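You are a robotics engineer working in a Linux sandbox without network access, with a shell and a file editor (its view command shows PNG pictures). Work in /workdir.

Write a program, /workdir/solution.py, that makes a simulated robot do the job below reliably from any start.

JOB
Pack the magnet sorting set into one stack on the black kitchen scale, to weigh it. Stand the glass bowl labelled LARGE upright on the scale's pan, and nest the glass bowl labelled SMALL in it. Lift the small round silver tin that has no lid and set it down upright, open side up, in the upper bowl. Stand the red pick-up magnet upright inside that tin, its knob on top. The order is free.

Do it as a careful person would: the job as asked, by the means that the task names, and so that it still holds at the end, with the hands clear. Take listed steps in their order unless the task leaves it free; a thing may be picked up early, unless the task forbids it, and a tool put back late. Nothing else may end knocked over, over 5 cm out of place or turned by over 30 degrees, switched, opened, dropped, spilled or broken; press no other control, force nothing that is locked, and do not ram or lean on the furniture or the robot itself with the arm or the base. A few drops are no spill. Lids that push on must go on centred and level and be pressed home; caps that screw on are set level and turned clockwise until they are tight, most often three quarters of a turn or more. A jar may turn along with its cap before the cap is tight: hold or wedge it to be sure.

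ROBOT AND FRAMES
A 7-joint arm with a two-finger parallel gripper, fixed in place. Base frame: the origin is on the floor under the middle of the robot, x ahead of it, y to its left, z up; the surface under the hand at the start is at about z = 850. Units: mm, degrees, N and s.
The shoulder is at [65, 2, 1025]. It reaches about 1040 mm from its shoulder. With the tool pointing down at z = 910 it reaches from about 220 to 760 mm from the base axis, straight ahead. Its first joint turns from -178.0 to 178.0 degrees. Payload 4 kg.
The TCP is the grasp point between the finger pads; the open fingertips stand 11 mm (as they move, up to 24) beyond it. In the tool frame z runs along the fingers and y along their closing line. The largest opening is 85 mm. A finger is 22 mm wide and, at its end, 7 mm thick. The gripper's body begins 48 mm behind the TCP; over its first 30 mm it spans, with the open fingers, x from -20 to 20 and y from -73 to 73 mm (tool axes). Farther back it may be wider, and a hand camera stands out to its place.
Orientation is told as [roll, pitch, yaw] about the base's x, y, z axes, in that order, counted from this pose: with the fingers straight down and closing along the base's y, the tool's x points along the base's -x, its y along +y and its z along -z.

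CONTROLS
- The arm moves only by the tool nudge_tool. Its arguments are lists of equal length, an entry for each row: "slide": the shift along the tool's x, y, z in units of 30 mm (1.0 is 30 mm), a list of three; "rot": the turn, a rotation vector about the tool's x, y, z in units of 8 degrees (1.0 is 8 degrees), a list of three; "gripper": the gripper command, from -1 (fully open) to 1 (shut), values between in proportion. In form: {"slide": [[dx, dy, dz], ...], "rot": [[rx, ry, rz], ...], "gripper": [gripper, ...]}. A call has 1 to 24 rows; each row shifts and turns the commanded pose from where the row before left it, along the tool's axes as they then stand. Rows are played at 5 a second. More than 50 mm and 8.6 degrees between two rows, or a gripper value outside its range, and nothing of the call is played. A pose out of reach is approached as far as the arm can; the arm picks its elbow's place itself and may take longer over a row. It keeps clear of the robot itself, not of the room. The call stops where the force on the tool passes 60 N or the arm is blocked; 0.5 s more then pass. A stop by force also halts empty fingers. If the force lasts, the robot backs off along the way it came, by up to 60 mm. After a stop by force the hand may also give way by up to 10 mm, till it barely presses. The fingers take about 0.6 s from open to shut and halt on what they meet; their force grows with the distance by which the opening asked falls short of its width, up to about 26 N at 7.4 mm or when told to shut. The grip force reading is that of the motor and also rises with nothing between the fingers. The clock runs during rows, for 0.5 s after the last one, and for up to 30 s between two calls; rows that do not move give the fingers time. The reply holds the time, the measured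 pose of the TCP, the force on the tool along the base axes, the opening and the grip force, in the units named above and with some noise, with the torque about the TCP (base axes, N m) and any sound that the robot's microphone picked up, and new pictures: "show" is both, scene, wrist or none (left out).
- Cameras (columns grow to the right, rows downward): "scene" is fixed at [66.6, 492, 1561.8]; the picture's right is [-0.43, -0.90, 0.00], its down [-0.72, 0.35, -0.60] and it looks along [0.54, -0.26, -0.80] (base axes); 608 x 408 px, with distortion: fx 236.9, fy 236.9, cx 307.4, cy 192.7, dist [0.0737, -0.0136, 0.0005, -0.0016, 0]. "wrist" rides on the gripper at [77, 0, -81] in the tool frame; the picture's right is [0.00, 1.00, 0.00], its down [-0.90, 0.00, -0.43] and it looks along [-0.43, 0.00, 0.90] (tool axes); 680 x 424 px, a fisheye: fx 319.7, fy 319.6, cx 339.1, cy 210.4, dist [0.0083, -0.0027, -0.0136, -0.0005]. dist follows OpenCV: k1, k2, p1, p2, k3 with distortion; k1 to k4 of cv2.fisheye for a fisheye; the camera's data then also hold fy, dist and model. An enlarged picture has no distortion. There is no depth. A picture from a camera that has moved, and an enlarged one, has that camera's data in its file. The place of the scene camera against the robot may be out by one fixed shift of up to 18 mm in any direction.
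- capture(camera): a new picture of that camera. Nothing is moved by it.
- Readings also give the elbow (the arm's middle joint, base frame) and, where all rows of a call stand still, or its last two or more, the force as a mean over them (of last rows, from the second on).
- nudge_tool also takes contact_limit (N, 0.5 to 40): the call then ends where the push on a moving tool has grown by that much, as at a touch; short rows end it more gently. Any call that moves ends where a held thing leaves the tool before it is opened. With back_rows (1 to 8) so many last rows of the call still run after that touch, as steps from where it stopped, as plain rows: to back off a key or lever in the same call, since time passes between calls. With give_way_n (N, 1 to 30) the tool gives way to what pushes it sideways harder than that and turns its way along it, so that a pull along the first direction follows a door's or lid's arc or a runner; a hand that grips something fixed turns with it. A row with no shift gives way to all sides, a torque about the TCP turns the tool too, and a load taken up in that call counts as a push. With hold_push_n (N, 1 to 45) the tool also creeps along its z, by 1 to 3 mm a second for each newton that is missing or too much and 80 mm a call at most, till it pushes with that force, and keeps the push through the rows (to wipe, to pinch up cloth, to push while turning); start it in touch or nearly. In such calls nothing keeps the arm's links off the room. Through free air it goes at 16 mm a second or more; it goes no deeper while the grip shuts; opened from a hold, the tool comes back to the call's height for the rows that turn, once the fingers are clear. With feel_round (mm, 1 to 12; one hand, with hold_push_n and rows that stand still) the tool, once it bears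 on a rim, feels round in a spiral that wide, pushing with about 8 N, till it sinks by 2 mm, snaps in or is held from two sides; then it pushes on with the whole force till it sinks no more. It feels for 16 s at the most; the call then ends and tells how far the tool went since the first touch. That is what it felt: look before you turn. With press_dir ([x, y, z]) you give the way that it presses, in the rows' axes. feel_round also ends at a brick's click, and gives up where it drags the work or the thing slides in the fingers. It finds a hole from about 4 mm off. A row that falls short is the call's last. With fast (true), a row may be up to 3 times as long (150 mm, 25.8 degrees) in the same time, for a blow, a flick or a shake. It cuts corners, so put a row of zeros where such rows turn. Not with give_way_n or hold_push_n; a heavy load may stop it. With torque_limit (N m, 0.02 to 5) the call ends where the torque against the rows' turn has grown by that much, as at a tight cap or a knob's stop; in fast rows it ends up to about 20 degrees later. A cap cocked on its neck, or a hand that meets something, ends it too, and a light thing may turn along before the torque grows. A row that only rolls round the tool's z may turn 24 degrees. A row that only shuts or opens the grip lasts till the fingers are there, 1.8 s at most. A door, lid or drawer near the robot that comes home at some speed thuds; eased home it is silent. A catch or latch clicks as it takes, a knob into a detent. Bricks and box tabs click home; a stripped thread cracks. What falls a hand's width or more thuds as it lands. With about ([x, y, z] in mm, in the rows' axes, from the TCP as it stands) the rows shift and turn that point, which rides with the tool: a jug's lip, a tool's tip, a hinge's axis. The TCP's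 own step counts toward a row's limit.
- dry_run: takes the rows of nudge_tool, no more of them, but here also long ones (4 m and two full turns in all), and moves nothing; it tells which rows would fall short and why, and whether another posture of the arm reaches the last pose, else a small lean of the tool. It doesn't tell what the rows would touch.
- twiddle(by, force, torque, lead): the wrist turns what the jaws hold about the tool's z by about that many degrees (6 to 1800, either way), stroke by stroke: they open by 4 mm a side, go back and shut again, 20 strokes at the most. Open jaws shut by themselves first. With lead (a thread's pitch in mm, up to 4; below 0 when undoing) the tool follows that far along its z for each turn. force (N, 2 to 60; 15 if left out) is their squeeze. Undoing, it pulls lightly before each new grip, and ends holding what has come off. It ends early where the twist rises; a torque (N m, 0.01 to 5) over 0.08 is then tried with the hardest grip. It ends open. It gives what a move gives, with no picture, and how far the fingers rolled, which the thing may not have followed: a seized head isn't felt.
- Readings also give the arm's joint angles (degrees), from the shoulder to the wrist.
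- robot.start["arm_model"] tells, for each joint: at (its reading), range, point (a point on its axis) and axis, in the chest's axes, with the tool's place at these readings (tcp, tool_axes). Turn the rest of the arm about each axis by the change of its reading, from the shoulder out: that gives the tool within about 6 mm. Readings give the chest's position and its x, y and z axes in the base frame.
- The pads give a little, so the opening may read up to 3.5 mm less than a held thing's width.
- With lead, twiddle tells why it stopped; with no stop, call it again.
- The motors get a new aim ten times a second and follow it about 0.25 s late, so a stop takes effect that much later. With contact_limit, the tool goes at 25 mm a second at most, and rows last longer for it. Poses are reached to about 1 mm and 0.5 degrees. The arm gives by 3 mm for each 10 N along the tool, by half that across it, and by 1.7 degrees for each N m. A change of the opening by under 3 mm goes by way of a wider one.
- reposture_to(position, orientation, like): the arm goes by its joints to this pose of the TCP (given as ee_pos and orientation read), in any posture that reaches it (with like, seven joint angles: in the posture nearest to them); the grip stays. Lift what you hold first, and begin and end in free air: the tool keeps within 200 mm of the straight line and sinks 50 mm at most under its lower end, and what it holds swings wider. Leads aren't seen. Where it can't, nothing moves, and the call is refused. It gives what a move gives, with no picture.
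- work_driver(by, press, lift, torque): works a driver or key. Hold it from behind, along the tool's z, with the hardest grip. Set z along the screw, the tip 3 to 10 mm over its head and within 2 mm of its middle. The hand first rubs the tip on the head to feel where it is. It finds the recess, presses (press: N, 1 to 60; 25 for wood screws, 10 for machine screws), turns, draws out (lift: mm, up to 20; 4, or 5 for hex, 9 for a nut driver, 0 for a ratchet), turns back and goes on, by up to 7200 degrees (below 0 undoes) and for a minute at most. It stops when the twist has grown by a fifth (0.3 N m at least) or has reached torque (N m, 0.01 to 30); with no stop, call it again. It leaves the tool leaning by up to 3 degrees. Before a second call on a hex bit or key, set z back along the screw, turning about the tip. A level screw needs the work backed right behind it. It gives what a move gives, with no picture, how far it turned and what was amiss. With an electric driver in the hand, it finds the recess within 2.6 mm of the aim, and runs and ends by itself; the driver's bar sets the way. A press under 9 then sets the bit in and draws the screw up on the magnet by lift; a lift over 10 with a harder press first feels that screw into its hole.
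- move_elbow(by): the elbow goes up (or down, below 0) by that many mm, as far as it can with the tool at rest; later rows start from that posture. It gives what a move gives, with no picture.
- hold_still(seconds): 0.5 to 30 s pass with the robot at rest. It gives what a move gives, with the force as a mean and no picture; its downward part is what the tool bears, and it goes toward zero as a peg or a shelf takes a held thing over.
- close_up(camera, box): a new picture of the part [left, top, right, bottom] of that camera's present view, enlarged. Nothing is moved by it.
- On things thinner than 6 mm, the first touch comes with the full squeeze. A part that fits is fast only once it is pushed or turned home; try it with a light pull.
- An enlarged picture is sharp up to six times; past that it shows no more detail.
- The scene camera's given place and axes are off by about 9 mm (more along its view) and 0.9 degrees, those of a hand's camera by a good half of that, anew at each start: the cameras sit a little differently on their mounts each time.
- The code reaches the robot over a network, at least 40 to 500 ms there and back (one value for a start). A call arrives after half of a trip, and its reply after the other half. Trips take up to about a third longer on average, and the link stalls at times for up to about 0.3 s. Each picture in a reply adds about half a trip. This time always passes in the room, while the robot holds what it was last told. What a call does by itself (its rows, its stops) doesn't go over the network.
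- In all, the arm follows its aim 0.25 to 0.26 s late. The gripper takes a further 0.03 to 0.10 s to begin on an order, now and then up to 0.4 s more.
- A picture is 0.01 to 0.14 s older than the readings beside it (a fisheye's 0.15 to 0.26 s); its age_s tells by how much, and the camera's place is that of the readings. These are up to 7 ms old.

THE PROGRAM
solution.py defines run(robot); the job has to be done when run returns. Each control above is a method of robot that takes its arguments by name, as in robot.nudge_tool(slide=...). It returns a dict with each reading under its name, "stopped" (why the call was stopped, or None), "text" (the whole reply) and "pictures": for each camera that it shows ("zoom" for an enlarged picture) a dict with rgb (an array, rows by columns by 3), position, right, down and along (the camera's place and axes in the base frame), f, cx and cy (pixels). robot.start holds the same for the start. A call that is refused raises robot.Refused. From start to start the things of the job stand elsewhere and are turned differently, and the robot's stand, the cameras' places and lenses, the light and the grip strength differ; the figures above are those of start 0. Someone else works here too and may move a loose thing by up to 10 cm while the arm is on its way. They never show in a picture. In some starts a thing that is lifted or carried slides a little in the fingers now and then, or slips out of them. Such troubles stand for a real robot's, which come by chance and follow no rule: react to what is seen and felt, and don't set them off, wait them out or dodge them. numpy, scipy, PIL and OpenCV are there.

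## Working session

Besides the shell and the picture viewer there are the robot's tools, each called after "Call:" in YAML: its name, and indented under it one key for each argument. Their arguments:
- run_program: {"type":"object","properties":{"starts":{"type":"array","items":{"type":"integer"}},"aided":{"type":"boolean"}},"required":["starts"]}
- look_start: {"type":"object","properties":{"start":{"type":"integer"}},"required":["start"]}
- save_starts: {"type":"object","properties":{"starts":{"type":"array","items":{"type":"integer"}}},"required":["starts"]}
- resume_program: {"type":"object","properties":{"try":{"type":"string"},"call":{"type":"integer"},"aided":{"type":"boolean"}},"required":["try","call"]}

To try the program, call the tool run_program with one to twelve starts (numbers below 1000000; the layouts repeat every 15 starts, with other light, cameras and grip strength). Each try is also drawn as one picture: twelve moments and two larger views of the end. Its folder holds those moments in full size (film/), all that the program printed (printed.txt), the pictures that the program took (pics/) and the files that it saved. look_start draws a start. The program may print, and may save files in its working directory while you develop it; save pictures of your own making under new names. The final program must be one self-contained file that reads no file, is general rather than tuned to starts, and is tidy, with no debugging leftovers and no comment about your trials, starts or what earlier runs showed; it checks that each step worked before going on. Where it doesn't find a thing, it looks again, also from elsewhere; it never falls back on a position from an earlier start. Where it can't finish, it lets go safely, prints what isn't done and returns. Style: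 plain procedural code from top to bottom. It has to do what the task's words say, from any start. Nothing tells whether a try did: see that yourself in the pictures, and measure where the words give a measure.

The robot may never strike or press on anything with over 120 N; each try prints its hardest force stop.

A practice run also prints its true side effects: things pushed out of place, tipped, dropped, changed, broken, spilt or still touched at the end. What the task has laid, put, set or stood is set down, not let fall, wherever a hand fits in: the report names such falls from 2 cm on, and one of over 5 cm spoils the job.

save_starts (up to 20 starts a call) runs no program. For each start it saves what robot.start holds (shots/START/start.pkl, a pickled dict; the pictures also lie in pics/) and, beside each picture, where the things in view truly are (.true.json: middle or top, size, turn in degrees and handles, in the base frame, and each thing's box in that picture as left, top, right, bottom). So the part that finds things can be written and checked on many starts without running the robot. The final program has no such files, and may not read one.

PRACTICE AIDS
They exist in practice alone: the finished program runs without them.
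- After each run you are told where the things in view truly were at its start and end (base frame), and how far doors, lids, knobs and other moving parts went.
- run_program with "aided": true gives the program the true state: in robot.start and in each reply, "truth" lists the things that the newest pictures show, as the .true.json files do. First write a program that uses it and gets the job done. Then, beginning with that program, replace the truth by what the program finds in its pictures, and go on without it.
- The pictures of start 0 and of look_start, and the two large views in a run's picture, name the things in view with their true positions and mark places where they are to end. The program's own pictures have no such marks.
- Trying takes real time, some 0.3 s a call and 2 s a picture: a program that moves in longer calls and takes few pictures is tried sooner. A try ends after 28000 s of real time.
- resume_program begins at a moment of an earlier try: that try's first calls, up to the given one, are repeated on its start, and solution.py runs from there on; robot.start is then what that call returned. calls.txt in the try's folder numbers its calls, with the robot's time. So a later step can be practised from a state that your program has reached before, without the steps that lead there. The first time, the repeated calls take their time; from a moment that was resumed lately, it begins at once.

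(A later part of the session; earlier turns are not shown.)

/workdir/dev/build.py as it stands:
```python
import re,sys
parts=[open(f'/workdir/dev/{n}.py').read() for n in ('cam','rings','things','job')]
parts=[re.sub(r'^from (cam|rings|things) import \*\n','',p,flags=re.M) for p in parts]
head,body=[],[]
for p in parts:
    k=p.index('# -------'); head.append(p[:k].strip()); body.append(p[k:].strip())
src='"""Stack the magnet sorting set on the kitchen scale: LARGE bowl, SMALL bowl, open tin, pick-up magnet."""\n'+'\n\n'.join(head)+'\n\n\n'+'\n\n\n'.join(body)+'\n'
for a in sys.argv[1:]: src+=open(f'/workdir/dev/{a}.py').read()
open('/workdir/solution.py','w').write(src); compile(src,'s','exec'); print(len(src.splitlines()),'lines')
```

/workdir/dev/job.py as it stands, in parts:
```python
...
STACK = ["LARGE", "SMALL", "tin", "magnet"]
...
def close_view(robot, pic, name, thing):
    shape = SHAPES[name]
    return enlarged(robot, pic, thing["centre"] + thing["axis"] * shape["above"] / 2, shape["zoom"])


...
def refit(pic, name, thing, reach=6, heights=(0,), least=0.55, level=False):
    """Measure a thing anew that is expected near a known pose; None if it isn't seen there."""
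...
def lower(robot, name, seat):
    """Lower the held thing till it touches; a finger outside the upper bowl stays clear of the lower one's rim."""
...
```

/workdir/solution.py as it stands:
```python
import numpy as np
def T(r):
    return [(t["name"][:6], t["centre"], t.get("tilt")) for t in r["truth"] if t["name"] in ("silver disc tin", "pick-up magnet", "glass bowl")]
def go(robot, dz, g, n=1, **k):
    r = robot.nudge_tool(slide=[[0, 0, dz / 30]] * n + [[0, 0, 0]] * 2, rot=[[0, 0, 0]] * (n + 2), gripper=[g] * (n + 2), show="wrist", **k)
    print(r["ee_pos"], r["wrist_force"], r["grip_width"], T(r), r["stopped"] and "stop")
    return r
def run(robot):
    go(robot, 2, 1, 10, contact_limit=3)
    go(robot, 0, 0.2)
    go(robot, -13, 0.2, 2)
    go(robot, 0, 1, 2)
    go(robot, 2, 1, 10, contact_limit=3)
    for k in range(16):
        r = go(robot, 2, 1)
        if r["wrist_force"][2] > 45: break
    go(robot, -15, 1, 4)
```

```bash
cd /workdir/dev && cat job.py
```

```text
from things import *

DOWN = np.diag([-1.0, 1.0, -1.0])
WRIST_BEHIND_TCP, WRIST_REACH = 309.5, 710.0
CAMERA_IN_TOOL = np.array([77.0, 0.0, -81.0])
CLEAR_Z = DESK + 160
STACK = ["LARGE", "SMALL", "tin", "magnet"]
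BOWLS = STACK[:2]
# A thing's pose is the centre of its rim (the magnet's: of its foot) and its axis.
#   below, above: how far it reaches from that centre    radius, swept: its radius without and with the fingers
#   wall, lean: where and at what slant it is gripped    overlap: how far the fingers reach down it
#   open, held, loose: openings before, in and after the grip    zoom: radius of a close-up
BOWL = {"below": 55, "above": 1, "radius": 53, "swept": 75, "wall": 49.8, "lean": 13,
        "open": 30, "held": (2, 10), "loose": 20, "zoom": 70}
SHAPES = {
    "LARGE": dict(BOWL, overlap=24),
    "SMALL": dict(BOWL, overlap=21),
    "tin": {"below": 18.7, "above": 0.3, "radius": 20, "swept": 45, "wall": 0, "lean": 0, "overlap": 12,
            "open": 60, "held": (34, 44), "loose": 47, "zoom": 38},
    "magnet": {"below": 0, "above": 45, "radius": 13, "swept": 30, "wall": 0, "lean": 0, "overlap": 18,
               "open": 46, "held": (15, 25), "loose": 34, "zoom": 42},
}
MOST_SAG = 12
# x, y, z, yaw and pitch of the hand
CENTRAL_VIEWS = [(430, 120, 1200, 90, 0), (430, 220, 1220, 90, -22), (480, 0, 1220, 180, 22),
                 (430, -220, 1220, -90, -22), (430, -50, 1200, -90, 0), (430, 150, 1200, -90, 10)]
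OUTER_VIEWS = [(480, -480, 1055, -120, 0), (480, 480, 1055, -60, 0), (330, -280, 1060, -130, 0),
               (330, 280, 1060, -50, 0), (600, -150, 1080, -100, 0), (600, 200, 1080, -75, 0)]


# ---------------------------------------------------------------- moving the hand

def note(reply):
    """Keep the readings of a reply."""
    state["tcp"] = np.array(reply["ee_pos"], float)
    state["tool"] = Rotation.from_euler("xyz", reply["orientation"], degrees=True).as_matrix() @ DOWN
    state["opening"] = reply["grip_width"]
    return reply


def heading(point):
    return float(np.degrees(np.arctan2(point[1] - SHOULDER[1], point[0] - SHOULDER[0])))


def level_way(angle):
    return np.array([np.cos(np.radians(angle)), np.sin(np.radians(angle)), 0.0])


def leaning(toward, lean):
    """The unit vector that leans from straight up toward a heading."""
    return np.cos(np.radians(lean)) * UP + np.sin(np.radians(lean)) * level_way(toward)


def hand(back, yaw):
    """Tool axes, from the way from the fingers back to the wrist and the yaw."""
    return tipping(back) @ turn([0, 0, yaw]) @ DOWN


def yaw_of(position, tool):
    """The tool's yaw, counted so that it never runs through the last joint's stop."""
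    flat = tipping(-tool[:, 2]).T @ tool @ DOWN
    return heading(position) + (np.degrees(np.arctan2(flat[1, 0], flat[0, 0])) - heading(position)) % 360


def in_reach(position, tool):
    return np.linalg.norm(position - WRIST_BEHIND_TCP * tool[:, 2] - SHOULDER) < WRIST_REACH


def glide(robot, position, tool, step, **options):
    """Move in a straight line; false if the move was stopped."""
    start, last = state["tcp"], (state["tcp"], state["tool"])
    backs, yaws = (-state["tool"][:, 2], -tool[:, 2]), (yaw_of(*last), yaw_of(position, tool))
    swing = abs(yaws[1] - yaws[0]) + angle_between(*backs)
    count = int(np.ceil(max(np.linalg.norm(position - start) / step, swing / min(7.5, 2 + step / 5), 1)))
    slides, turns = [], []
    for t in np.arange(1, count + 1) / count:
        pose = start + t * (position - start), hand(unit((1 - t) * backs[0] + t * backs[1]), (1 - t) * yaws[0] + t * yaws[1])
        slides.append((last[1].T @ (pose[0] - last[0]) / 30).tolist())
        turns.append((Rotation.from_matrix(last[1].T @ pose[1]).as_rotvec(degrees=True) / 8).tolist())
        last = pose
    for k in range(0, count, 24):
        rows = slides[k:k + 24]
        if note(robot.nudge_tool(slide=rows, rot=turns[k:k + 24], gripper=[state["grip"]] * len(rows), **options))["stopped"]:
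            return False
    return True


def move(robot, position, tool=None, step=40, within=6.0, **options):
    """Move and correct; true if the TCP got there."""
    tool = state["tool"] if tool is None else tool
    for _ in range(3):
        if not glide(robot, position, tool, step, **options):
            return False
        if np.linalg.norm(state["tcp"] - position) < within:
            return True
    return np.linalg.norm(state["tcp"] - position) < within + 2


def reposture(robot, position, tool):
    """Go to a pose with the elbow up and the joints far from their stops."""
    like = [heading(position), 15, 0, 75, 0, 90, yaw_of(position, tool) - heading(position) - 180]
    orientation = Rotation.from_matrix(tool @ DOWN).as_euler("xyz", degrees=True)
    try:
        note(robot.reposture_to(position=position.tolist(), orientation=orientation.tolist(), like=like))
    except robot.Refused:
        return False
    return True


def rise(robot):
    """Draw the empty hand back along its fingers, then up till it clears all things of the set."""
    if state["tcp"][2] < CLEAR_Z - 50:
        move(robot, state["tcp"] - 30 * state["tool"][:, 2], step=15)
    if state["tcp"][2] < CLEAR_Z - 10:
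        above = np.r_[state["tcp"][:2], CLEAR_Z]
        while not in_reach(above, state["tool"]):
            above = above - 5 * level_way(heading(above))
        move(robot, above)


def fly(robot, position, tool):
    """Take the empty hand to a pose well above the desk."""
    rise(robot)
    return move(robot, position, tool) or reposture(robot, position, tool)


def set_grip(robot, width):
    """Open the fingers to a width; 0 shuts them with the full force."""
    state["grip"] = float(np.clip(1 - width / 42.7, -1, 1))
    note(robot.nudge_tool(slide=[[0, 0, 0]], rot=[[0, 0, 0]], gripper=[state["grip"]]))


def view_pose(view):
    x, y, z, yaw, pitch = view
    return np.array([x, y, z], float), hand(leaning(yaw, pitch), yaw)


def look_pose(point, distance, lean=0, twist=0):
    """The hand pointing at a point from a distance, leaning as far as the reach demands."""
    for more in range(0, 45, 3):
        back = leaning(heading(point), -lean - more)
        position = point + distance * back
        tool = hand(back, heading(point) - 90 + twist)
        if in_reach(position + 8 * UP, tool):
            break
    return position, tool


# ---------------------------------------------------------------- taking pictures

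def with_hand(pic):
    return dict(pic, tcp=state["tcp"], tool=state["tool"], opening=state["opening"])


def snap(robot):
    """A picture of the hand camera, taken once the arm has settled."""
    reply = note(robot.nudge_tool(slide=[[0, 0, 0]], rot=[[0, 0, 0]], gripper=[state["grip"]], show="wrist"))
    return with_hand(reply["pictures"]["wrist"])


def enlarged(robot, pic, point, radius):
    """A close-up of what lies within a radius of a point; the picture itself if the point is out of view."""
    size = np.array(pic["rgb"].shape[1::-1])
    middle = project(pic, point)
    half = max(20.0, radius * pic["f"] / np.linalg.norm(point - camera_pose(pic)[0]))
    if np.any(middle < 0) or np.any(middle > size):
        return pic
    box = np.r_[np.maximum(middle - half, 0), np.minimum(middle + half, size)]
    return with_hand(robot.close_up(camera="wrist", box=box.astype(int).tolist())["pictures"]["zoom"])


def close_view(robot, pic, name, thing):
    shape = SHAPES[name]
    return enlarged(robot, pic, thing["centre"] + thing["axis"] * shape["above"] / 2, shape["zoom"])


def survey(robot):
    """Look over the desk, and learn the camera's seat and colours from those pictures."""
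    set_grip(robot, 90)
    reposture(robot, *view_pose(CENTRAL_VIEWS[0]))
    state["survey"] = []
    for view in CENTRAL_VIEWS:
        fly(robot, *view_pose(view))
        state["survey"].append(snap(robot))
    calibrate(state["survey"])
    learn_colour_cast(state["survey"])


# ---------------------------------------------------------------- finding things

def ring_of(name):
    return TIN_RING if name == "tin" else BOWL_RING


def refit(pic, name, thing, reach=6, heights=(0,), least=0.55, level=False):
    """Measure a thing anew that is expected near a known pose; None if it isn't seen there."""
    if name == "magnet":
        middle = project(pic, thing["centre"] + 28 * thing["axis"])
        blobs = sorted(red_blobs(pic), key=lambda blob: np.linalg.norm(blob[0] - middle))[:1]
        fits = [fit_magnet(pic, outline, thing["centre"], thing["axis"], [0.1] * 5) for _, outline in blobs]
    else:
        levels = thing["centre"][2] + np.array(heights)
        guesses = search_ring(pic, ring_of(name), thing["centre"], reach, levels, [thing["axis"]], 2)
        fits = [fit_ring(pic, ring_of(name), centre, axis, level) for _, centre, axis in guesses]
    fits = [fit for fit in fits if fit["quality"] > least and apart(fit["centre"], thing["centre"]) < reach + 4
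            and min(heights) - 6 < fit["centre"][2] - thing["centre"][2] < max(heights) + 6]
    return max(fits, key=lambda fit: fit["quality"], default=None)


def rough_fits(pic, name, near):
    """Poses of things like this one within a hand's breadth or so of a point, the best first."""
    if name == "magnet":
        fits = magnets_in(pic, near, 150)
    else:
        heights = DESK + SHAPES[name]["below"] + np.array([0, 6, 12, 18, 27, 36, 44])
        fits = []
        for axes in ([UP], leaning_axes(12, 24)):
            if not any(fit["quality"] > 0.8 for fit in fits):
                guesses = search_ring(pic, ring_of(name), near, 125, heights, axes, 4)
                fits += [fit_ring(pic, ring_of(name), centre, axis) for _, centre, axis in guesses]
                fits = [fit for fit in fits if not is_other_bowl(name, fit)]
    fits = [fit for fit in fits if fit["quality"] > 0.45 and apart(fit["centre"], near) < 170 and has_footing(name, fit)]
    return sorted(fits, key=lambda fit: -fit["quality"])


def has_footing(name, thing):
    """Whether a thing in this pose could rest on the desk, on something flat, or in a bowl."""
    in_bowl = any(apart(thing["centre"], known[bowl]["centre"]) < 55 for bowl in BOWLS if bowl in known and bowl != name)
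    highest = PAN + 10 + 0.4 * min(tilt_of(thing["axis"]), 45) + 35 * in_bowl
    return DESK - 12 < foot_of(name, thing)[2] < highest


def is_other_bowl(name, fit):
    other = known.get({"LARGE": "SMALL", "SMALL": "LARGE"}.get(name))
    return other is not None and np.linalg.norm(other["centre"] - fit["centre"]) < 7


def clear_word(scores):
    word = max(scores, key=scores.get)
    return word if scores[word] > 0.68 and scores[word] - min(scores.values()) > 0.12 else None


def word_on(robot, pic, bowl):
    """The word on a bowl's label; if it can't be read from here, the label is looked at face on."""
    for last_try in (False, True):
        scores, way = read_label(pic, bowl)
        if clear_word(scores):
            return clear_word(scores)
        if not last_try:
            camera_side = np.degrees(np.arctan2(-way[1], -way[0]))
            twist = (camera_side + 180 - heading(bowl["centre"])) % 360 - 270
            fly(robot, *look_pose(bowl["centre"], 100, twist=np.clip(twist, -240, 60)))
            pic = close_view(robot, snap(robot), "LARGE", bowl)
    return None


def inspect(robot, name, place):
    """Look closely at and around a place; true if the thing is there, and then its pose is known."""
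    if name == "scale":
        return inspect_scale(robot, place)
    for _ in range(2):
        fly(robot, *look_pose(np.r_[place[:2], DESK + 50], 125, lean=10 if name in BOWLS else 0))
        pic = snap(robot)
        fits = rough_fits(pic if name in BOWLS else enlarged(robot, pic, np.r_[place[:2], PAN], 140), name, place)
        if not fits or apart(fits[0]["centre"], place) < 30:
            break
        place = fits[0]["centre"]
    for rough in fits[:2]:
        zoom = close_view(robot, pic, name, rough)
        fit = refit(zoom, name, rough, heights=(-6, 0, 6), least=0.7)
        if fit is None:
            continue
        if tilt_of(fit["axis"]) < 5:
            fit = {"centre": fit["centre"] + 0.6 * SHAPES[name]["above"] * (fit["axis"] - UP), "axis": UP}
        if name in BOWLS:
            other = "SMALL" if name == "LARGE" else "LARGE"
            word = word_on(robot, zoom, fit)
            if word == other and other not in state["done"]:
                known[other] = fit
            if word == other or (word is None and other not in known):
                return False
        known[name] = fit
        return True
    return False


def see_scale(pic, near, least=0.6):
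    """Update the pan's place from a picture; true if the scale is seen near a point."""
    score, middle, way = scale_score(pic)
    if score < least or apart(middle, near) > 140:
        return False
    known["scale"] = {"centre": pan_middle(pic, middle, way), "axis": UP}
    return True


def inspect_scale(robot, place):
    for _ in range(2):
        fly(robot, *look_pose(np.r_[place[:2], PAN], 185))
        if not see_scale(snap(robot), place):
            return False
        if apart(known["scale"]["centre"], place) < 35:
            break
        place = known["scale"]["centre"]
    return True


def find(robot, name):
    """Look where a thing was last seen, then where the survey suggests, then over the desk from all sides."""
    if name in known and inspect(robot, name, known[name]["centre"]):
        return True
    last = known.pop(name, None)
    if last is None and any(inspect(robot, name, place) for place in sightings(name, state["survey"])):
        return True
    near = (last or known.get("scale") or {"centre": state["tcp"]})["centre"]
    tried = []
    for view in sorted(CENTRAL_VIEWS + OUTER_VIEWS, key=lambda view: apart(view, near)):
        fly(robot, *view_pose(view))
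        for place in sightings(name, [snap(robot)]):
            if sum(apart(place, other) < 30 for other in tried) < 2:
                tried.append(place)
                if inspect(robot, name, place):
                    return True
    return False


# ---------------------------------------------------------------- picking up

def obstacles(name):
    """The other things of the set as upright cylinders: middle, radius and top."""
    found = []
    for other in STACK:
        if other != name and other in known:
            thing, shape = known[other], SHAPES[other]
            slant = np.sin(np.radians(min(tilt_of(thing["axis"]), 90)))
            middle = thing["centre"] + thing["axis"] * shape["above"] / 2
            top = max(thing["centre"][2], (thing["centre"] + shape["above"] * thing["axis"])[2]) + slant * shape["radius"]
            found.append((middle, shape["radius"] + slant * shape["above"] / 2, top))
    return found


def grasp_pose(name, thing, azimuth, lean):
    """The hand on a thing: across the tin or the magnet's knob, or astride a bowl's wall, closing along the azimuth."""
    shape, axis = SHAPES[name], thing["axis"]
    tool = tipping(axis) @ hand(leaning(azimuth, -lean), azimuth - 90)
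    point = thing["centre"] + shape["above"] * axis - shape["wall"] * tipping(axis) @ level_way(azimuth)
    return point + tool[:, 2] * (shape["overlap"] - tip_length(shape["held"][1] - 4)), tool


def hand_clearance(name, position, tool, opening):
    """The least gap between the fingers and the other things."""
    half, tip = opening / 2, tip_length(opening)
    outline = [(half + 8, tip), (half + 14, tip - 25), (half + 26, tip - 36), (half / 2 + 56, -46)]
    points = position + np.array([(x, side * y, z) for x in (-13, 13) for side in (-1, 1) for y, z in outline]) @ tool.T
    gaps = [max(apart(point, middle) - radius, point[2] - top) for point in points for middle, radius, top in obstacles(name)]
    return min(gaps, default=100.0)


def choose_grasp(name, thing, avoid=()):
    """The azimuth and lean of a grasp that is in reach, clear of other things and easy on the arm."""
    def cost(grasp):
        position, tool = grasp_pose(name, thing, *grasp)
        reached = in_reach(position, tool) and in_reach(position - 45 * tool[:, 2], tool)
        return (abs(grasp[0] - ahead) + 6 * grasp[1] + 2 * tilt_of(-tool[:, 2]) + 1000 * (not reached)
                + 12 * max(0.0, 15 - hand_clearance(name, position, tool, SHAPES[name]["open"]))
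                + sum(60 * (abs(grasp[0] - azimuth) < 20) for azimuth in avoid))

    ahead = heading(thing["centre"])
    leans = (13, 20, 28) if name in BOWLS else (0,)
    return min([(ahead + twist, lean) for twist in range(-135, 61, 15) for lean in leans], key=cost)


def holds(name):
    low, high = SHAPES[name]["held"]
    return low < state["opening"] < high


def take_as_held(name, centre, axis):
    """Keep a gripped thing's pose in the tool's axes; the pads set it straight across them."""
    lean = np.radians(SHAPES[name]["lean"])
    along = np.cos(lean) * unit(axis[[0, 2]])
    state["held"] = state["gripped"] = {"centre": np.array([centre[0], SHAPES[name]["wall"] * np.cos(lean), centre[2]]),
                                        "axis": np.array([along[0], np.sin(lean), along[1]])}


def still_there(robot, name):
    """Look whether a thing lies where it is believed to."""
    fit = refit(close_view(robot, snap(robot), name, known[name]), name, known[name])
    return fit is not None and np.linalg.norm(fit["centre"] - known[name]["centre"]) < 6


def pick(robot, name):
    """Go down to a thing that has just been found and grip it; true if it is in the fingers."""
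    grasp = choose_grasp(name, known[name], state["missed"][name])
    position, tool = grasp_pose(name, known[name], *grasp)
    set_grip(robot, SHAPES[name]["open"])
    rise(robot)
    if not move(robot, position - 45 * tool[:, 2], tool, step=25, within=1.5) or not still_there(robot, name):
        return False
    if not move(robot, position, tool, step=5, within=1.0, contact_limit=4):
        state["missed"][name].append(grasp[0])
        return False
    if not still_there(robot, name):
        return False
    snug_position, snug_tool = grasp_pose(name, known[name], grasp[0], SHAPES[name]["lean"])
    take_as_held(name, (known[name]["centre"] - snug_position) @ snug_tool + (position - state["tcp"]) @ tool,
                 known[name]["axis"] @ snug_tool)
    set_grip(robot, 0)
    if not holds(name):
        state["missed"][name].append(grasp[0])
        let_go(robot, name)
        return False
    return True


# ---------------------------------------------------------------- carrying and setting down

def held_pose():
    """Where the held thing is now."""
    return {"centre": state["tcp"] + state["tool"] @ state["held"]["centre"], "axis": state["tool"] @ state["held"]["axis"]}


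def foot_of(name, thing):
    return thing["centre"] - SHAPES[name]["below"] * thing["axis"]


def upright_pose(name, foot, twist=0):
    """The pose of the hand that makes the held thing stand upright on this point."""
    tool = hand(UP, heading(foot) - 90 + twist)
    tool = tipping(tool @ state["held"]["axis"]).T @ tool
    return foot + SHAPES[name]["below"] * UP - tool @ state["held"]["centre"], tool


def sagged_bowl(pic):
    """The held bowl's pose that best matches its rim: it can slide down, and then droop and swing about the pinch."""
    gripped = state["gripped"]
    grid = np.mgrid[-2:24:2, -2:41:2, -30:31:2].reshape(3, -1)
    slide, droop, swing = grid[:, np.hypot(grid[1], grid[2]) < 8 + 2.5 * grid[0]]
    turns = Rotation.from_rotvec(np.stack([droop, swing, 0 * slide], -1), degrees=True).as_matrix()
    pinch = gripped["centre"] - BOWL["wall"] * unit(np.cross([1, 0, 0], gripped["axis"]))
    rim = gripped["centre"] + BOWL_RING["radius"] * spokes(gripped["axis"], 60)
    rims = pinch + (rim - pinch) @ turns.transpose(0, 2, 1) + slide[:, None, None] * [0, 0, 1]
    pixels = project(pic, pic["tcp"] + rims @ pic["tool"].T)
    seen = sample(free_view(pic), pixels)
    score = (sample(dark_lines(pic), pixels) * seen).sum(1) / np.maximum(seen.sum(1), 25)
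    best = np.argmax(score - 0.002 * (np.abs(slide) + np.abs(droop) + np.abs(swing)))
    if score[best] < 0.5:
        return state["held"]
    if np.hypot(droop[best], swing[best]) < 5:
        return dict(gripped, centre=gripped["centre"] + [0, 0, max(0, slide[best] + droop[best] - 1)])
    return {"centre": rims[best].mean(0), "axis": turns[best] @ gripped["axis"]}


def shifted_magnet(robot, pic):
    """The held magnet's pose; small changes can be told only across the pads."""
    gripped, expected = state["gripped"], held_pose()
    fit = refit(close_view(robot, pic, "magnet", expected), "magnet", expected, 20, (-14, 0))
    if fit is None:
        return state["held"]
    centre, axis = (fit["centre"] - state["tcp"]) @ state["tool"], fit["axis"] @ state["tool"]
    if angle_between(axis, gripped["axis"]) > 8:
        return {"centre": centre, "axis": axis}
    return dict(gripped, centre=np.where(np.abs(centre - gripped["centre"]) > [6, 0, 4], centre, gripped["centre"]))


def still_held(robot, name, most_sag):
    """Look how the thing lies in the fingers now; false if it is gone, or has turned in them by more than is allowed."""
    if name != "tin":
        pic = snap(robot)
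        if holds(name):
            state["held"] = sagged_bowl(pic) if name in BOWLS else shifted_magnet(robot, pic)
    return holds(name) and angle_between(state["held"]["axis"], state["gripped"]["axis"]) < most_sag


def carry_height(name, start, end):
    """How high a thing's foot has to be to pass over all that lies along a straight way, even if it slides."""
    way = np.linspace(start, end, 60)
    tops = [top for middle, radius, top in obstacles(name)
            if min(apart(point, middle) for point in way) < radius + SHAPES[name]["swept"] + 12]
    sag = angle_between(state["held"]["axis"], state["gripped"]["axis"])
    return max([PAN] + tops) + (28 if name in BOWLS else 20) + 0.6 * max(sag, tilt_of(held_pose()["axis"]))


def carry(robot, name, goal, most_sag):
    """Carry the held thing over a point: no higher than needed, so it goes up to the stack's height only next to it."""
    start = foot_of(name, held_pose())
    stand_off = BOWL["radius"] + SHAPES[name]["swept"] + 16
    stops = [goal + (start - goal) * stand_off / apart(start, goal)] if apart(start, goal) > stand_off + 20 else []
    for stop in stops + [goal]:
        for _ in range(3):
            foot = foot_of(name, held_pose())
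            height = max(carry_height(name, foot, stop), foot[2])
            if height < foot[2] + 5:
                break
            if not (glide(robot, state["tcp"] + (height - foot[2]) * UP, state["tool"], 10)
                    and still_held(robot, name, most_sag)):
                return False
        if not (glide(robot, *upright_pose(name, np.r_[stop[:2], height]), 20) and still_held(robot, name, most_sag)):
            return False
    return True


def seat_of(name):
    """Where a thing's foot is to stand on the stack."""
    under = known[(["scale"] + STACK)[STACK.index(name)]]
    return under["centre"] + {"LARGE": 0, "SMALL": -40, "tin": -49.5, "magnet": -14.5}[name] * under["axis"]


def base_unmoved(robot, name):
    """Whether the thing on which the held one is to stand is still seen in its place."""
    pic = snap(robot)
    if name == "LARGE":
        return see_scale(pic, known["scale"]["centre"], least=0.4)
    under = STACK[STACK.index(name) - 1]
    fit = refit(close_view(robot, pic, under, known[under]), under, known[under], least=0.4, level=True)
    if fit is not None and under == "tin" and fit["quality"] > 0.7:
        known[under] = fit
    return fit is not None


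def lower(robot, name, seat):
    """Lower the held thing till it touches; a finger outside the upper bowl stays clear of the lower one's rim."""
    position, tool = upright_pose(name, seat)
    depth = position[2] - 45
    if name == "SMALL" and apart(seat, known["LARGE"]["centre"]) < 20:
        fingertip = min(tool[2] @ [x, -10, tip_length(0)] for x in (-11, 11))
        depth = max(depth, known["LARGE"]["centre"][2] + 3 - fingertip)
    glide(robot, np.r_[position[:2], depth], tool, 2, contact_limit=3)


def let_go(robot, name):
    """Open the fingers just enough and draw them away."""
    known[name] = held_pose()
    state["held"] = None
    set_grip(robot, SHAPES[name]["loose"])
    rise(robot)


def set_down(robot, name, foot):
    """Set the held thing down on a free place."""
    if carry(robot, name, foot, 180):
        move(robot, *upright_pose(name, foot + 25 * UP), step=10, contact_limit=4)
    if holds(name):
        lower(robot, name, np.r_[foot_of(name, held_pose())[:2], foot[2]])


def put_on_stack(robot, name):
    """Carry the held thing to the stack and set it down there; it goes back to its old place if that can't be done."""
    origin = foot_of(name, held_pose())
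    if carry(robot, name, seat_of(name), MOST_SAG) and base_unmoved(robot, name):
        seat = seat_of(name)
        move(robot, *upright_pose(name, np.r_[seat[:2], foot_of(name, held_pose())[2]]), step=15, within=1.5)
        if (move(robot, *upright_pose(name, seat + 26 * UP), step=10, within=1.5, contact_limit=4)
                and still_held(robot, name, MOST_SAG)):
            move(robot, *upright_pose(name, seat + 25 * UP), step=5, within=0.8, contact_limit=4)
            lower(robot, name, seat)
            return
    if holds(name):
        set_down(robot, name, origin)


def press_home(robot):
    """The magnet clings to the tin's wall if it brushes it: push it down to the floor with the shut fingertips."""
    knob = known["magnet"]["centre"] + SHAPES["magnet"]["above"] * known["magnet"]["axis"]
    seated = seat_of("magnet")[2] + SHAPES["magnet"]["above"] + tip_length(0)
    set_grip(robot, 0)
    move(robot, knob + (tip_length(0) + 12) * UP, hand(UP, heading(knob) - 90), step=15, within=1.0, contact_limit=4)
    glide(robot, np.r_[knob[:2], seated - 25], state["tool"], 2, contact_limit=35)
    home = state["tcp"][2] < seated + 3
    rise(robot)
    return home


# ---------------------------------------------------------------- the job

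def check_bowls(robot):
    """Look at the pan from the side, where two rims show apart; gives the bowls that stand there as they should."""
    set_grip(robot, 90)
    for looked_for_scale in (False, True):
        pan = known["scale"]["centre"]
        fly(robot, *look_pose(pan + 60 * UP, 130, lean=20, twist=60))
        zoom = enlarged(robot, snap(robot), pan + 60 * UP, 85)
        for count, heights in ((2, (67, 71)), (1, (55,))):
            name = BOWLS[count - 1]
            fit = refit(zoom, name, {"centre": pan, "axis": UP}, 30, heights, least=0.5)
            if fit is not None and tilt_of(fit["axis"]) < 7 and clear_word(read_label(zoom, fit)[0]) == name:
                known["LARGE"] = {"centre": np.r_[fit["centre"][:2], PAN + 55], "axis": UP}
                known[name] = dict(fit, axis=UP)
                return BOWLS[:count]
        if looked_for_scale or not find(robot, "scale") or apart(known["scale"]["centre"], pan) < 15:
            return []


def check_contents(robot):
    """Look into the upper bowl; gives the tin and the magnet, as far as they stand upright in their places."""
    seat = seat_of("tin")
    set_grip(robot, 90)
    fly(robot, *look_pose(seat, 135))
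    zoom = enlarged(robot, snap(robot), seat + 25 * UP, 42)
    tin = refit(zoom, "tin", {"centre": seat + SHAPES["tin"]["below"] * UP, "axis": UP}, 8, (-3, 0, 3))
    if tin is None or tilt_of(tin["axis"]) > 9:
        return []
    known["tin"] = dict(tin, axis=UP)
    magnet = refit(zoom, "magnet", {"centre": seat_of("magnet"), "axis": UP}, 3, (0, 14))
    if magnet is None or tilt_of(magnet["axis"]) > 9:
        return ["tin"]
    known["magnet"] = magnet
    return ["tin", "magnet"]


def check_stack(robot, name):
    """After a thing has left the hand, note what stands on the scale; a tin at its right height vouches for the bowls."""
    contents = [] if name in BOWLS else check_contents(robot)
    state["done"] = BOWLS + contents if contents else check_bowls(robot)


def build_stack(robot):
    survey(robot)
    if not find(robot, "scale"):
        return
    for name in STACK[::-1]:
        if name not in known:
            find(robot, name)
    for _ in range(16):
        if len(state["done"]) == len(STACK):
            if known["magnet"]["centre"][2] < seat_of("magnet")[2] + 4.5:
                return
            if not press_home(robot):
                print("The magnet clings to the tin's wall, above its floor.")
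            check_stack(robot, "magnet")
            if len(state["done"]) == len(STACK):
                return
        name = STACK[len(state["done"])]
        if not find(robot, name):
            print(f"Could not find: {name}")
            return
        if pick(robot, name):
            put_on_stack(robot, name)
            if not holds(name):
                print(f"Slipped out of the fingers: {name}")
            let_go(robot, name)
            check_stack(robot, name)


def run(robot):
    known.clear()
    state.update(mount=np.zeros(6), grip=-1.0, held=None, done=[], missed={name: [] for name in STACK})
    note(robot.start)
    build_stack(robot)
    fly(robot, *view_pose(CENTRAL_VIEWS[-1]))
    missing = STACK[len(state["done"]):]
    print("Not on the stack: " + ", ".join(missing) if missing else "The set stands in one stack on the scale.")
```

```bash
cd /workdir/dev && python3 - <<'E'
s=open('job.py').read()
old=s[s.index('    under = STACK[STACK.index(name) - 1]\n    fit = refit(close_view'):s.index('def lower(')]
new='''    under = STACK[STACK.index(name) - 1]
    zoom = close_view(robot, pic, under, known[under])
    fit = refit(zoom, under, known[under], least=0.42, level=True)
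    if fit is not None and under == "tin" and fit["quality"] > 0.7:
        known[under] = fit
    return fit is not None or refit(zoom, under, known[under]) is not None


'''
s=s.replace(old,new)
open('job.py','w').write(s)
E
python3 build.py dbg; ls /workdir/runs | tail -5
```

```text
1278 lines
013_start28
014_start21
015_start28
016_start21
017_start21
```

Call:
run_program:
  starts: [30,31,32,33,34,35,36,37]
  aided: true

```text
start 30: the program ran to its end; ended at 247 s after 180 calls; force stops 0; side effects: none; picture: runs/018_start30/film.png
truly, at the start (base frame, mm): glass bowl middle [731.0, 290.0, 890.0], turned -90.0 degrees; kitchen scale pan top [368.0, 465.0, 868.0], turned -90.0 degrees; glass bowl middle [499.0, 16.0, 890.0], turned -90.0 degrees; silver disc tin middle [548.0, 254.0, 871.0], turned 61.0 degrees; pick-up magnet middle [325.0, 316.0, 872.0], turned -118.0 degrees; tied cable bundle middle [607.0, -82.0, 861.0], turned -90.0 degrees; plywood base board middle [619.0, 155.0, 856.0], turned -85.0 degrees; bend of the ribbon cable middle [723.0, 89.0, 870.0], turned to 0.0 degrees (shut -80.0, open 80.0); bend of the ribbon cable middle [746.0, 30.0, 884.0], turned to 0.0 degrees (shut -80.0, open 80.0); bend of the ribbon cable middle [741.0, -25.0, 879.0], turned to 0.1 degrees (shut -80.0, open 80.0); bend of the ribbon cable middle [721.0, -73.0, 869.0], turned to 0.1 degrees (shut -80.0, open 80.0); video cable middle [663.0, -168.0, 862.0]; bend of the ribbon cable middle [728.0, -112.0, 889.0], turned to -0.0 degrees (shut -80.0, open 80.0); red magnet lead middle [714.0, -105.0, 859.0]; bend of the ribbon cable middle [763.0, -106.0, 898.0], turned to 0.0 degrees (shut -80.0, open 80.0); white jumper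 wire middle [757.0, -157.0, 886.0]
truly, at the end (base frame, mm): glass bowl middle [369.0, 464.0, 896.0], turned -57.0 degrees; kitchen scale pan top [368.0, 465.0, 868.0], turned -90.0 degrees; glass bowl middle [369.0, 464.0, 910.0], turned -34.0 degrees; silver disc tin middle [371.0, 467.0, 896.0], turned 90.0 degrees; pick-up magnet middle [370.0, 467.0, 914.0], turned -111.0 degrees; plywood base board middle [619.0, 155.0, 856.0], turned -85.0 degrees; bend of the ribbon cable middle [723.0, 89.0, 870.0], turned to 0.0 degrees (shut -80.0, open 80.0)
truly, parts that move: bend of the ribbon cable turns from -80 (shut) to 80 (open) degrees: 0 at the start, 0 to 0 on the way, 0 at the end; bend of the ribbon cable turns from -80 (shut) to 80 (open) degrees: 0 at the start, 0 to 0 on the way, 0 at the end; bend of the ribbon cable turns from -80 (shut) to 80 (open) degrees: 0.1 at the start, 0.1 to 0.1 on the way, 0.1 at the end; bend of the ribbon cable turns from -80 (shut) to 80 (open) degrees: 0.1 at the start, 0.1 to 0.1 on the way, 0.1 at the end; bend of the ribbon cable turns from -80 (shut) to 80 (open) degrees: -0 at the start, -0 to -0 on the way, -0 at the end; bend of the ribbon cable turns from -80 (shut) to 80 (open) degrees: 0 at the start, 0 to 0 on the way, 0 at the end; bend of the ribbon cable turns from -80 (shut) to 80 (open) degrees: 0 at the start, 0 to 0 on the way, 0 at the end; kitchen scale tare button slides from 0 (shut) to 2 (open) mm: -0 at the start, -0 to -0 on the way, -0 at the end
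The set stands in one stack on the scale.

start 31: the program ran to its end; ended at 233 s after 173 calls; force stops 0; side effects: none; picture: runs/018_start31/film.png
truly, at the start (base frame, mm): glass bowl middle [731.0, 240.0, 890.0], turned -90.0 degrees; kitchen scale pan top [368.0, 415.0, 868.0], turned -90.0 degrees; glass bowl middle [499.0, -34.0, 890.0], turned -90.0 degrees; silver disc tin middle [529.0, 171.0, 871.0], turned 138.0 degrees; pick-up magnet middle [255.0, 79.0, 872.0], turned 99.0 degrees; tied cable bundle middle [607.0, -132.0, 861.0], turned -90.0 degrees; plywood base board middle [619.0, 105.0, 856.0], turned -85.0 degrees
truly, at the end (base frame, mm): glass bowl middle [368.0, 414.0, 896.0], turned -51.0 degrees; kitchen scale pan top [368.0, 415.0, 868.0], turned -90.0 degrees; glass bowl middle [368.0, 413.0, 910.0], turned -29.0 degrees; silver disc tin middle [371.0, 414.0, 897.0], turned 172.0 degrees; pick-up magnet middle [371.0, 415.0, 914.0], turned 130.0 degrees; plywood base board middle [619.0, 105.0, 856.0], turned -85.0 degrees; kitchen scale tare button middle [264.0, 360.0, 869.0], slid to -0.0 (shut 0.0, open 2.0); kitchen scale middle [350.0, 415.0, 859.0], turned -90.0 degrees
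truly, parts that move: kitchen scale tare button slides from 0 (shut) to 2 (open) mm: -0 at the start, -0 to -0 on the way, -0 at the end; bend of the ribbon cable turns from -80 (shut) to 80 (open) degrees: 0 at the start, 0 to 0 on the way, 0 at the end; bend of the ribbon cable turns from -80 (shut) to 80 (open) degrees: 0 at the start, 0 to 0 on the way, 0 at the end; bend of the ribbon cable turns from -80 (shut) to 80 (open) degrees: 0 at the start, 0 to 0 on the way, 0 at the end; bend of the ribbon cable turns from -80 (shut) to 80 (open) degrees: 0.1 at the start, 0.1 to 0.1 on the way, 0.1 at the end; bend of the ribbon cable turns from -80 (shut) to 80 (open) degrees: 0.1 at the start, 0.1 to 0.1 on the way, 0.1 at the end; bend of the ribbon cable turns from -80 (shut) to 80 (open) degrees: -0 at the start, -0 to -0 on the way, -0 at the end; blue binder clip jaw turns from 0 (shut) to 38 (open) degrees: -0 at the start, -0 to -0 on the way, -0 at the end
The set stands in one stack on the scale.

start 32: the program ran to its end; ended at 225 s after 174 calls; force stops 0; side effects: none; picture: runs/018_start32/film.png
truly, at the start (base frame, mm): glass bowl middle [781.0, 190.0, 890.0], turned -90.0 degrees; kitchen scale pan top [418.0, 365.0, 868.0], turned -90.0 degrees; glass bowl middle [549.0, -84.0, 890.0], turned -90.0 degrees; silver disc tin middle [606.0, 103.0, 871.0], turned 46.0 degrees; pick-up magnet middle [359.0, 12.0, 872.0], turned -162.0 degrees
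truly, at the end (base frame, mm): glass bowl middle [418.0, 362.0, 896.0], turned -60.0 degrees; kitchen scale pan top [418.0, 365.0, 868.0], turned -90.0 degrees; glass bowl middle [418.0, 362.0, 912.0], turned -34.0 degrees; silver disc tin middle [419.0, 364.0, 899.0], turned 79.0 degrees; pick-up magnet middle [418.0, 365.0, 916.0], turned -119.0 degrees; kitchen scale tare button middle [314.0, 310.0, 869.0], slid to -0.0 (shut 0.0, open 2.0); kitchen scale middle [400.0, 365.0, 859.0], turned -90.0 degrees; plywood base board middle [669.0, 55.0, 856.0], turned -85.0 degrees
truly, parts that move: kitchen scale tare button slides from 0 (shut) to 2 (open) mm: -0 at the start, -0 to -0 on the way, -0 at the end; blue binder clip jaw turns from 0 (shut) to 38 (open) degrees: -0 at the start, -0 to -0 on the way, -0 at the end; cell tester test button slides from 0 (shut) to 5 (open) mm: -0 at the start, -0 to -0 on the way, -0 at the end; bend of the ribbon cable turns from -80 (shut) to 80 (open) degrees: 0 at the start, 0 to 0 on the way, 0 at the end; bend of the ribbon cable turns from -80 (shut) to 80 (open) degrees: 0 at the start, 0 to 0 on the way, 0 at the end; bend of the ribbon cable turns from -80 (shut) to 80 (open) degrees: 0 at the start, 0 to 0 on the way, 0 at the end; bend of the ribbon cable turns from -80 (shut) to 80 (open) degrees: 0.1 at the start, 0.1 to 0.1 on the way, 0.1 at the end; bend of the ribbon cable turns from -80 (shut) to 80 (open) degrees: 0.1 at the start, 0.1 to 0.1 on the way, 0.1 at the end
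The set stands in one stack on the scale.

start 33: the program ran to its end; ended at 259 s after 177 calls; force stops 0; side effects: none; picture: runs/018_start33/film.png
truly, at the start (base frame, mm): glass bowl middle [731.0, 240.0, 890.0], turned -90.0 degrees; kitchen scale pan top [368.0, 415.0, 868.0], turned -90.0 degrees; glass bowl middle [499.0, -34.0, 890.0], turned -90.0 degrees; silver disc tin middle [542.0, 142.0, 871.0], turned 85.0 degrees; pick-up magnet middle [341.0, 86.0, 872.0], turned 72.0 degrees; tied cable bundle middle [607.0, -132.0, 861.0], turned -90.0 degrees; plywood base board middle [619.0, 105.0, 856.0], turned -85.0 degrees
truly, at the end (base frame, mm): glass bowl middle [368.0, 413.0, 896.0], turned -56.0 degrees; kitchen scale pan top [368.0, 415.0, 868.0], turned -90.0 degrees; glass bowl middle [368.0, 413.0, 910.0], turned -33.0 degrees; silver disc tin middle [368.0, 414.0, 896.0], turned 129.0 degrees; pick-up magnet middle [366.0, 412.0, 914.0], turned 116.0 degrees; plywood base board middle [619.0, 105.0, 856.0], turned -85.0 degrees; kitchen scale tare button middle [264.0, 360.0, 869.0], slid to -0.0 (shut 0.0, open 2.0); kitchen scale middle [350.0, 415.0, 859.0], turned -90.0 degrees
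truly, parts that move: kitchen scale tare button slides from 0 (shut) to 2 (open) mm: -0 at the start, -0 to -0 on the way, -0 at the end; bend of the ribbon cable turns from -80 (shut) to 80 (open) degrees: 0 at the start, 0 to 0 on the way, 0 at the end; bend of the ribbon cable turns from -80 (shut) to 80 (open) degrees: 0 at the start, 0 to 0 on the way, 0 at the end; bend of the ribbon cable turns from -80 (shut) to 80 (open) degrees: 0 at the start, 0 to 0 on the way, 0 at the end; bend of the ribbon cable turns from -80 (shut) to 80 (open) degrees: 0.1 at the start, 0.1 to 0.1 on the way, 0.1 at the end; bend of the ribbon cable turns from -80 (shut) to 80 (open) degrees: 0.1 at the start, 0.1 to 0.1 on the way, 0.1 at the end; bend of the ribbon cable turns from -80 (shut) to 80 (open) degrees: -0 at the start, -0 to -0 on the way, -0 at the end; blue binder clip jaw turns from 0 (shut) to 38 (open) degrees: -0 at the start, -0 to -0 on the way, -0 at the end
The set stands in one stack on the scale.

start 34: the program ran to its end; ended at 239 s after 172 calls; force stops 0; side effects: none; picture: runs/018_start34/film.png
truly, at the start (base frame, mm): glass bowl middle [731.0, 190.0, 890.0], turned -90.0 degrees; kitchen scale pan top [368.0, 365.0, 868.0], turned -90.0 degrees; glass bowl middle [499.0, -84.0, 890.0], turned -90.0 degrees; silver disc tin middle [562.0, 134.0, 871.0], turned -8.0 degrees; pick-up magnet middle [266.0, 227.0, 872.0], turned -154.0 degrees; foam screen wiper middle [480.0, -420.0, 865.0]; tied cable bundle middle [607.0, -182.0, 861.0], turned -90.0 degrees
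truly, at the end (base frame, mm): glass bowl middle [366.0, 361.0, 896.0], turned -56.0 degrees; kitchen scale pan top [368.0, 365.0, 868.0], turned -90.0 degrees; glass bowl middle [366.0, 361.0, 910.0], turned -34.0 degrees; silver disc tin middle [367.0, 363.0, 896.0], turned 27.0 degrees; pick-up magnet middle [366.0, 365.0, 914.0], turned -152.0 degrees; plywood base board middle [619.0, 55.0, 856.0], turned -85.0 degrees; kitchen scale tare button middle [264.0, 310.0, 869.0], slid to -0.0 (shut 0.0, open 2.0); kitchen scale middle [350.0, 365.0, 859.0], turned -90.0 degrees
truly, parts that move: kitchen scale tare button slides from 0 (shut) to 2 (open) mm: -0 at the start, -0 to -0 on the way, -0 at the end; bend of the ribbon cable turns from -80 (shut) to 80 (open) degrees: 0 at the start, 0 to 0 on the way, 0 at the end; bend of the ribbon cable turns from -80 (shut) to 80 (open) degrees: 0 at the start, 0 to 0 on the way, 0 at the end; bend of the ribbon cable turns from -80 (shut) to 80 (open) degrees: 0.1 at the start, 0.1 to 0.1 on the way, 0.1 at the end; bend of the ribbon cable turns from -80 (shut) to 80 (open) degrees: -0 at the start, -0 to -0 on the way, 0 at the end; blue binder clip jaw turns from 0 (shut) to 38 (open) degrees: -0 at the start, -0 to -0 on the way, -0 at the end; cell tester test button slides from 0 (shut) to 5 (open) mm: -0 at the start, -0 to -0 on the way, -0 at the end; magnifier turns from -60 (shut) to 35 (open) degrees: 0 at the start, 0 to 0 on the way, 0 at the end
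The set stands in one stack on the scale.

start 35: the program ran to its end; ended at 334 s after 275 calls; force stops 0; side effects: pickup magnet tipped; picture: runs/018_start35/film.png
truly, at the start (base frame, mm): glass bowl middle [731.0, 290.0, 890.0], turned -90.0 degrees; kitchen scale pan top [368.0, 465.0, 868.0], turned -90.0 degrees; glass bowl middle [499.0, 16.0, 890.0], turned -90.0 degrees; silver disc tin middle [516.0, 232.0, 871.0], turned -60.0 degrees; pick-up magnet middle [363.0, 170.0, 872.0], turned -95.0 degrees; plywood base board middle [619.0, 155.0, 856.0], turned -85.0 degrees; tied cable bundle middle [607.0, -82.0, 861.0], turned -90.0 degrees
truly, at the end (base frame, mm): glass bowl middle [368.0, 462.0, 896.0], turned -58.0 degrees; kitchen scale pan top [368.0, 465.0, 868.0], turned -90.0 degrees; glass bowl middle [368.0, 461.0, 914.0], turned -45.0 degrees; silver disc tin middle [370.0, 465.0, 901.0], turned -22.0 degrees; pick-up magnet middle [331.0, 270.0, 861.0], turned -66.0 degrees; plywood base board middle [619.0, 155.0, 856.0], turned -85.0 degrees; bend of the ribbon cable middle [723.0, 89.0, 870.0], turned to 0.0 degrees (shut -80.0, open 80.0)
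truly, parts that move: bend of the ribbon cable turns from -80 (shut) to 80 (open) degrees: 0 at the start, 0 to 0 on the way, 0 at the end; kitchen scale tare button slides from 0 (shut) to 2 (open) mm: -0 at the start, -0 to -0 on the way, -0 at the end; bend of the ribbon cable turns from -80 (shut) to 80 (open) degrees: -0 at the start, -0 to -0 on the way, -0 at the end; bend of the ribbon cable turns from -80 (shut) to 80 (open) degrees: 0 at the start, 0 to 0 on the way, 0 at the end; bend of the ribbon cable turns from -80 (shut) to 80 (open) degrees: 0.1 at the start, 0.1 to 0.1 on the way, 0.1 at the end; bend of the ribbon cable turns from -80 (shut) to 80 (open) degrees: 0.1 at the start, 0.1 to 0.1 on the way, 0.1 at the end; bend of the ribbon cable turns from -80 (shut) to 80 (open) degrees: 0 at the start, 0 to 0 on the way, 0 at the end; bend of the ribbon cable turns from -80 (shut) to 80 (open) degrees: 0 at the start, 0 to 0 on the way, 0 at the end
Slipped out of the fingers: magnet
Not on the stack: magnet

start 36: the program ran to its end; ended at 249 s after 174 calls; force stops 0; side effects: none; picture: runs/018_start36/film.png
truly, at the start (base frame, mm): glass bowl middle [781.0, 290.0, 890.0], turned -90.0 degrees; kitchen scale pan top [418.0, 465.0, 868.0], turned -90.0 degrees; glass bowl middle [549.0, 16.0, 890.0], turned -90.0 degrees; silver disc tin middle [601.0, 205.0, 871.0], turned -110.0 degrees; pick-up magnet middle [292.0, 142.0, 872.0], turned 23.0 degrees; kitchen scale tare button middle [314.0, 410.0, 869.0], slid to -0.0 (shut 0.0, open 2.0); kitchen scale middle [400.0, 465.0, 859.0], turned -90.0 degrees
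truly, at the end (base frame, mm): glass bowl middle [421.0, 465.0, 896.0], turned -62.0 degrees; kitchen scale pan top [418.0, 465.0, 868.0], turned -90.0 degrees; glass bowl middle [421.0, 465.0, 910.0], turned -39.0 degrees; silver disc tin middle [422.0, 466.0, 897.0], turned -77.0 degrees; pick-up magnet middle [422.0, 467.0, 914.0], turned 44.0 degrees; plywood base board middle [669.0, 155.0, 856.0], turned -85.0 degrees; kitchen scale tare button middle [314.0, 410.0, 869.0], slid to -0.0 (shut 0.0, open 2.0)
truly, parts that move: kitchen scale tare button slides from 0 (shut) to 2 (open) mm: -0 at the start, -0 to -0 on the way, -0 at the end; blue binder clip jaw turns from 0 (shut) to 38 (open) degrees: -0 at the start, -0 to -0 on the way, -0 at the end; blue binder clip lever turns from 0 (shut) to 160 (open) degrees: -0 at the start, -0 to -0 on the way, -0 at the end; blue binder clip lever turns from 0 (shut) to 160 (open) degrees: -0 at the start, -0 to -0 on the way, -0 at the end; cell tester test button slides from 0 (shut) to 5 (open) mm: -0 at the start, -0 to -0 on the way, -0 at the end; bend of the ribbon cable turns from -80 (shut) to 80 (open) degrees: 0 at the start, 0 to 0 on the way, 0 at the end; bend of the ribbon cable turns from -80 (shut) to 80 (open) degrees: 0 at the start, 0 to 0 on the way, 0 at the end; bend of the ribbon cable turns from -80 (shut) to 80 (open) degrees: 0.1 at the start, 0.1 to 0.1 on the way, 0.1 at the end
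The set stands in one stack on the scale.

start 37: the program ran to its end; ended at 236 s after 179 calls; force stops 0; side effects: none; picture: runs/018_start37/film.png
truly, at the start (base frame, mm): glass bowl middle [731.0, 190.0, 890.0], turned -90.0 degrees; kitchen scale pan top [368.0, 365.0, 868.0], turned -90.0 degrees; glass bowl middle [499.0, -84.0, 890.0], turned -90.0 degrees; silver disc tin middle [517.0, 118.0, 871.0], turned -100.0 degrees; pick-up magnet middle [321.0, 179.0, 872.0], turned -177.0 degrees; kitchen scale tare button middle [264.0, 310.0, 869.0], slid to -0.0 (shut 0.0, open 2.0); kitchen scale middle [350.0, 365.0, 859.0], turned -90.0 degrees; plywood base board middle [619.0, 55.0, 856.0], turned -85.0 degrees
truly, at the end (base frame, mm): glass bowl middle [368.0, 363.0, 896.0], turned -57.0 degrees; kitchen scale pan top [368.0, 365.0, 868.0], turned -90.0 degrees; glass bowl middle [368.0, 363.0, 910.0], turned -35.0 degrees; silver disc tin middle [368.0, 364.0, 896.0], turned -65.0 degrees; pick-up magnet middle [368.0, 366.0, 914.0], turned -161.0 degrees; plywood base board middle [619.0, 55.0, 856.0], turned -85.0 degrees; kitchen scale tare button middle [264.0, 310.0, 869.0], slid to -0.0 (shut 0.0, open 2.0); kitchen scale middle [350.0, 365.0, 859.0], turned -90.0 degrees
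truly, parts that move: kitchen scale tare button slides from 0 (shut) to 2 (open) mm: -0 at the start, -0 to -0 on the way, -0 at the end; bend of the ribbon cable turns from -80 (shut) to 80 (open) degrees: 0 at the start, 0 to 0 on the way, 0 at the end; bend of the ribbon cable turns from -80 (shut) to 80 (open) degrees: 0 at the start, 0 to 0 on the way, 0 at the end; bend of the ribbon cable turns from -80 (shut) to 80 (open) degrees: 0.1 at the start, 0.1 to 0.1 on the way, 0.1 at the end; bend of the ribbon cable turns from -80 (shut) to 80 (open) degrees: -0 at the start, -0 to -0 on the way, 0 at the end; blue binder clip jaw turns from 0 (shut) to 38 (open) degrees: -0 at the start, -0 to -0 on the way, -0 at the end; blue binder clip lever turns from 0 (shut) to 160 (open) degrees: -0 at the start, -0 to -0 on the way, -0 at the end; cell tester test button slides from 0 (shut) to 5 (open) mm: -0 at the start, -0 to -0 on the way, -0 at the end
The set stands in one stack on the scale.
```

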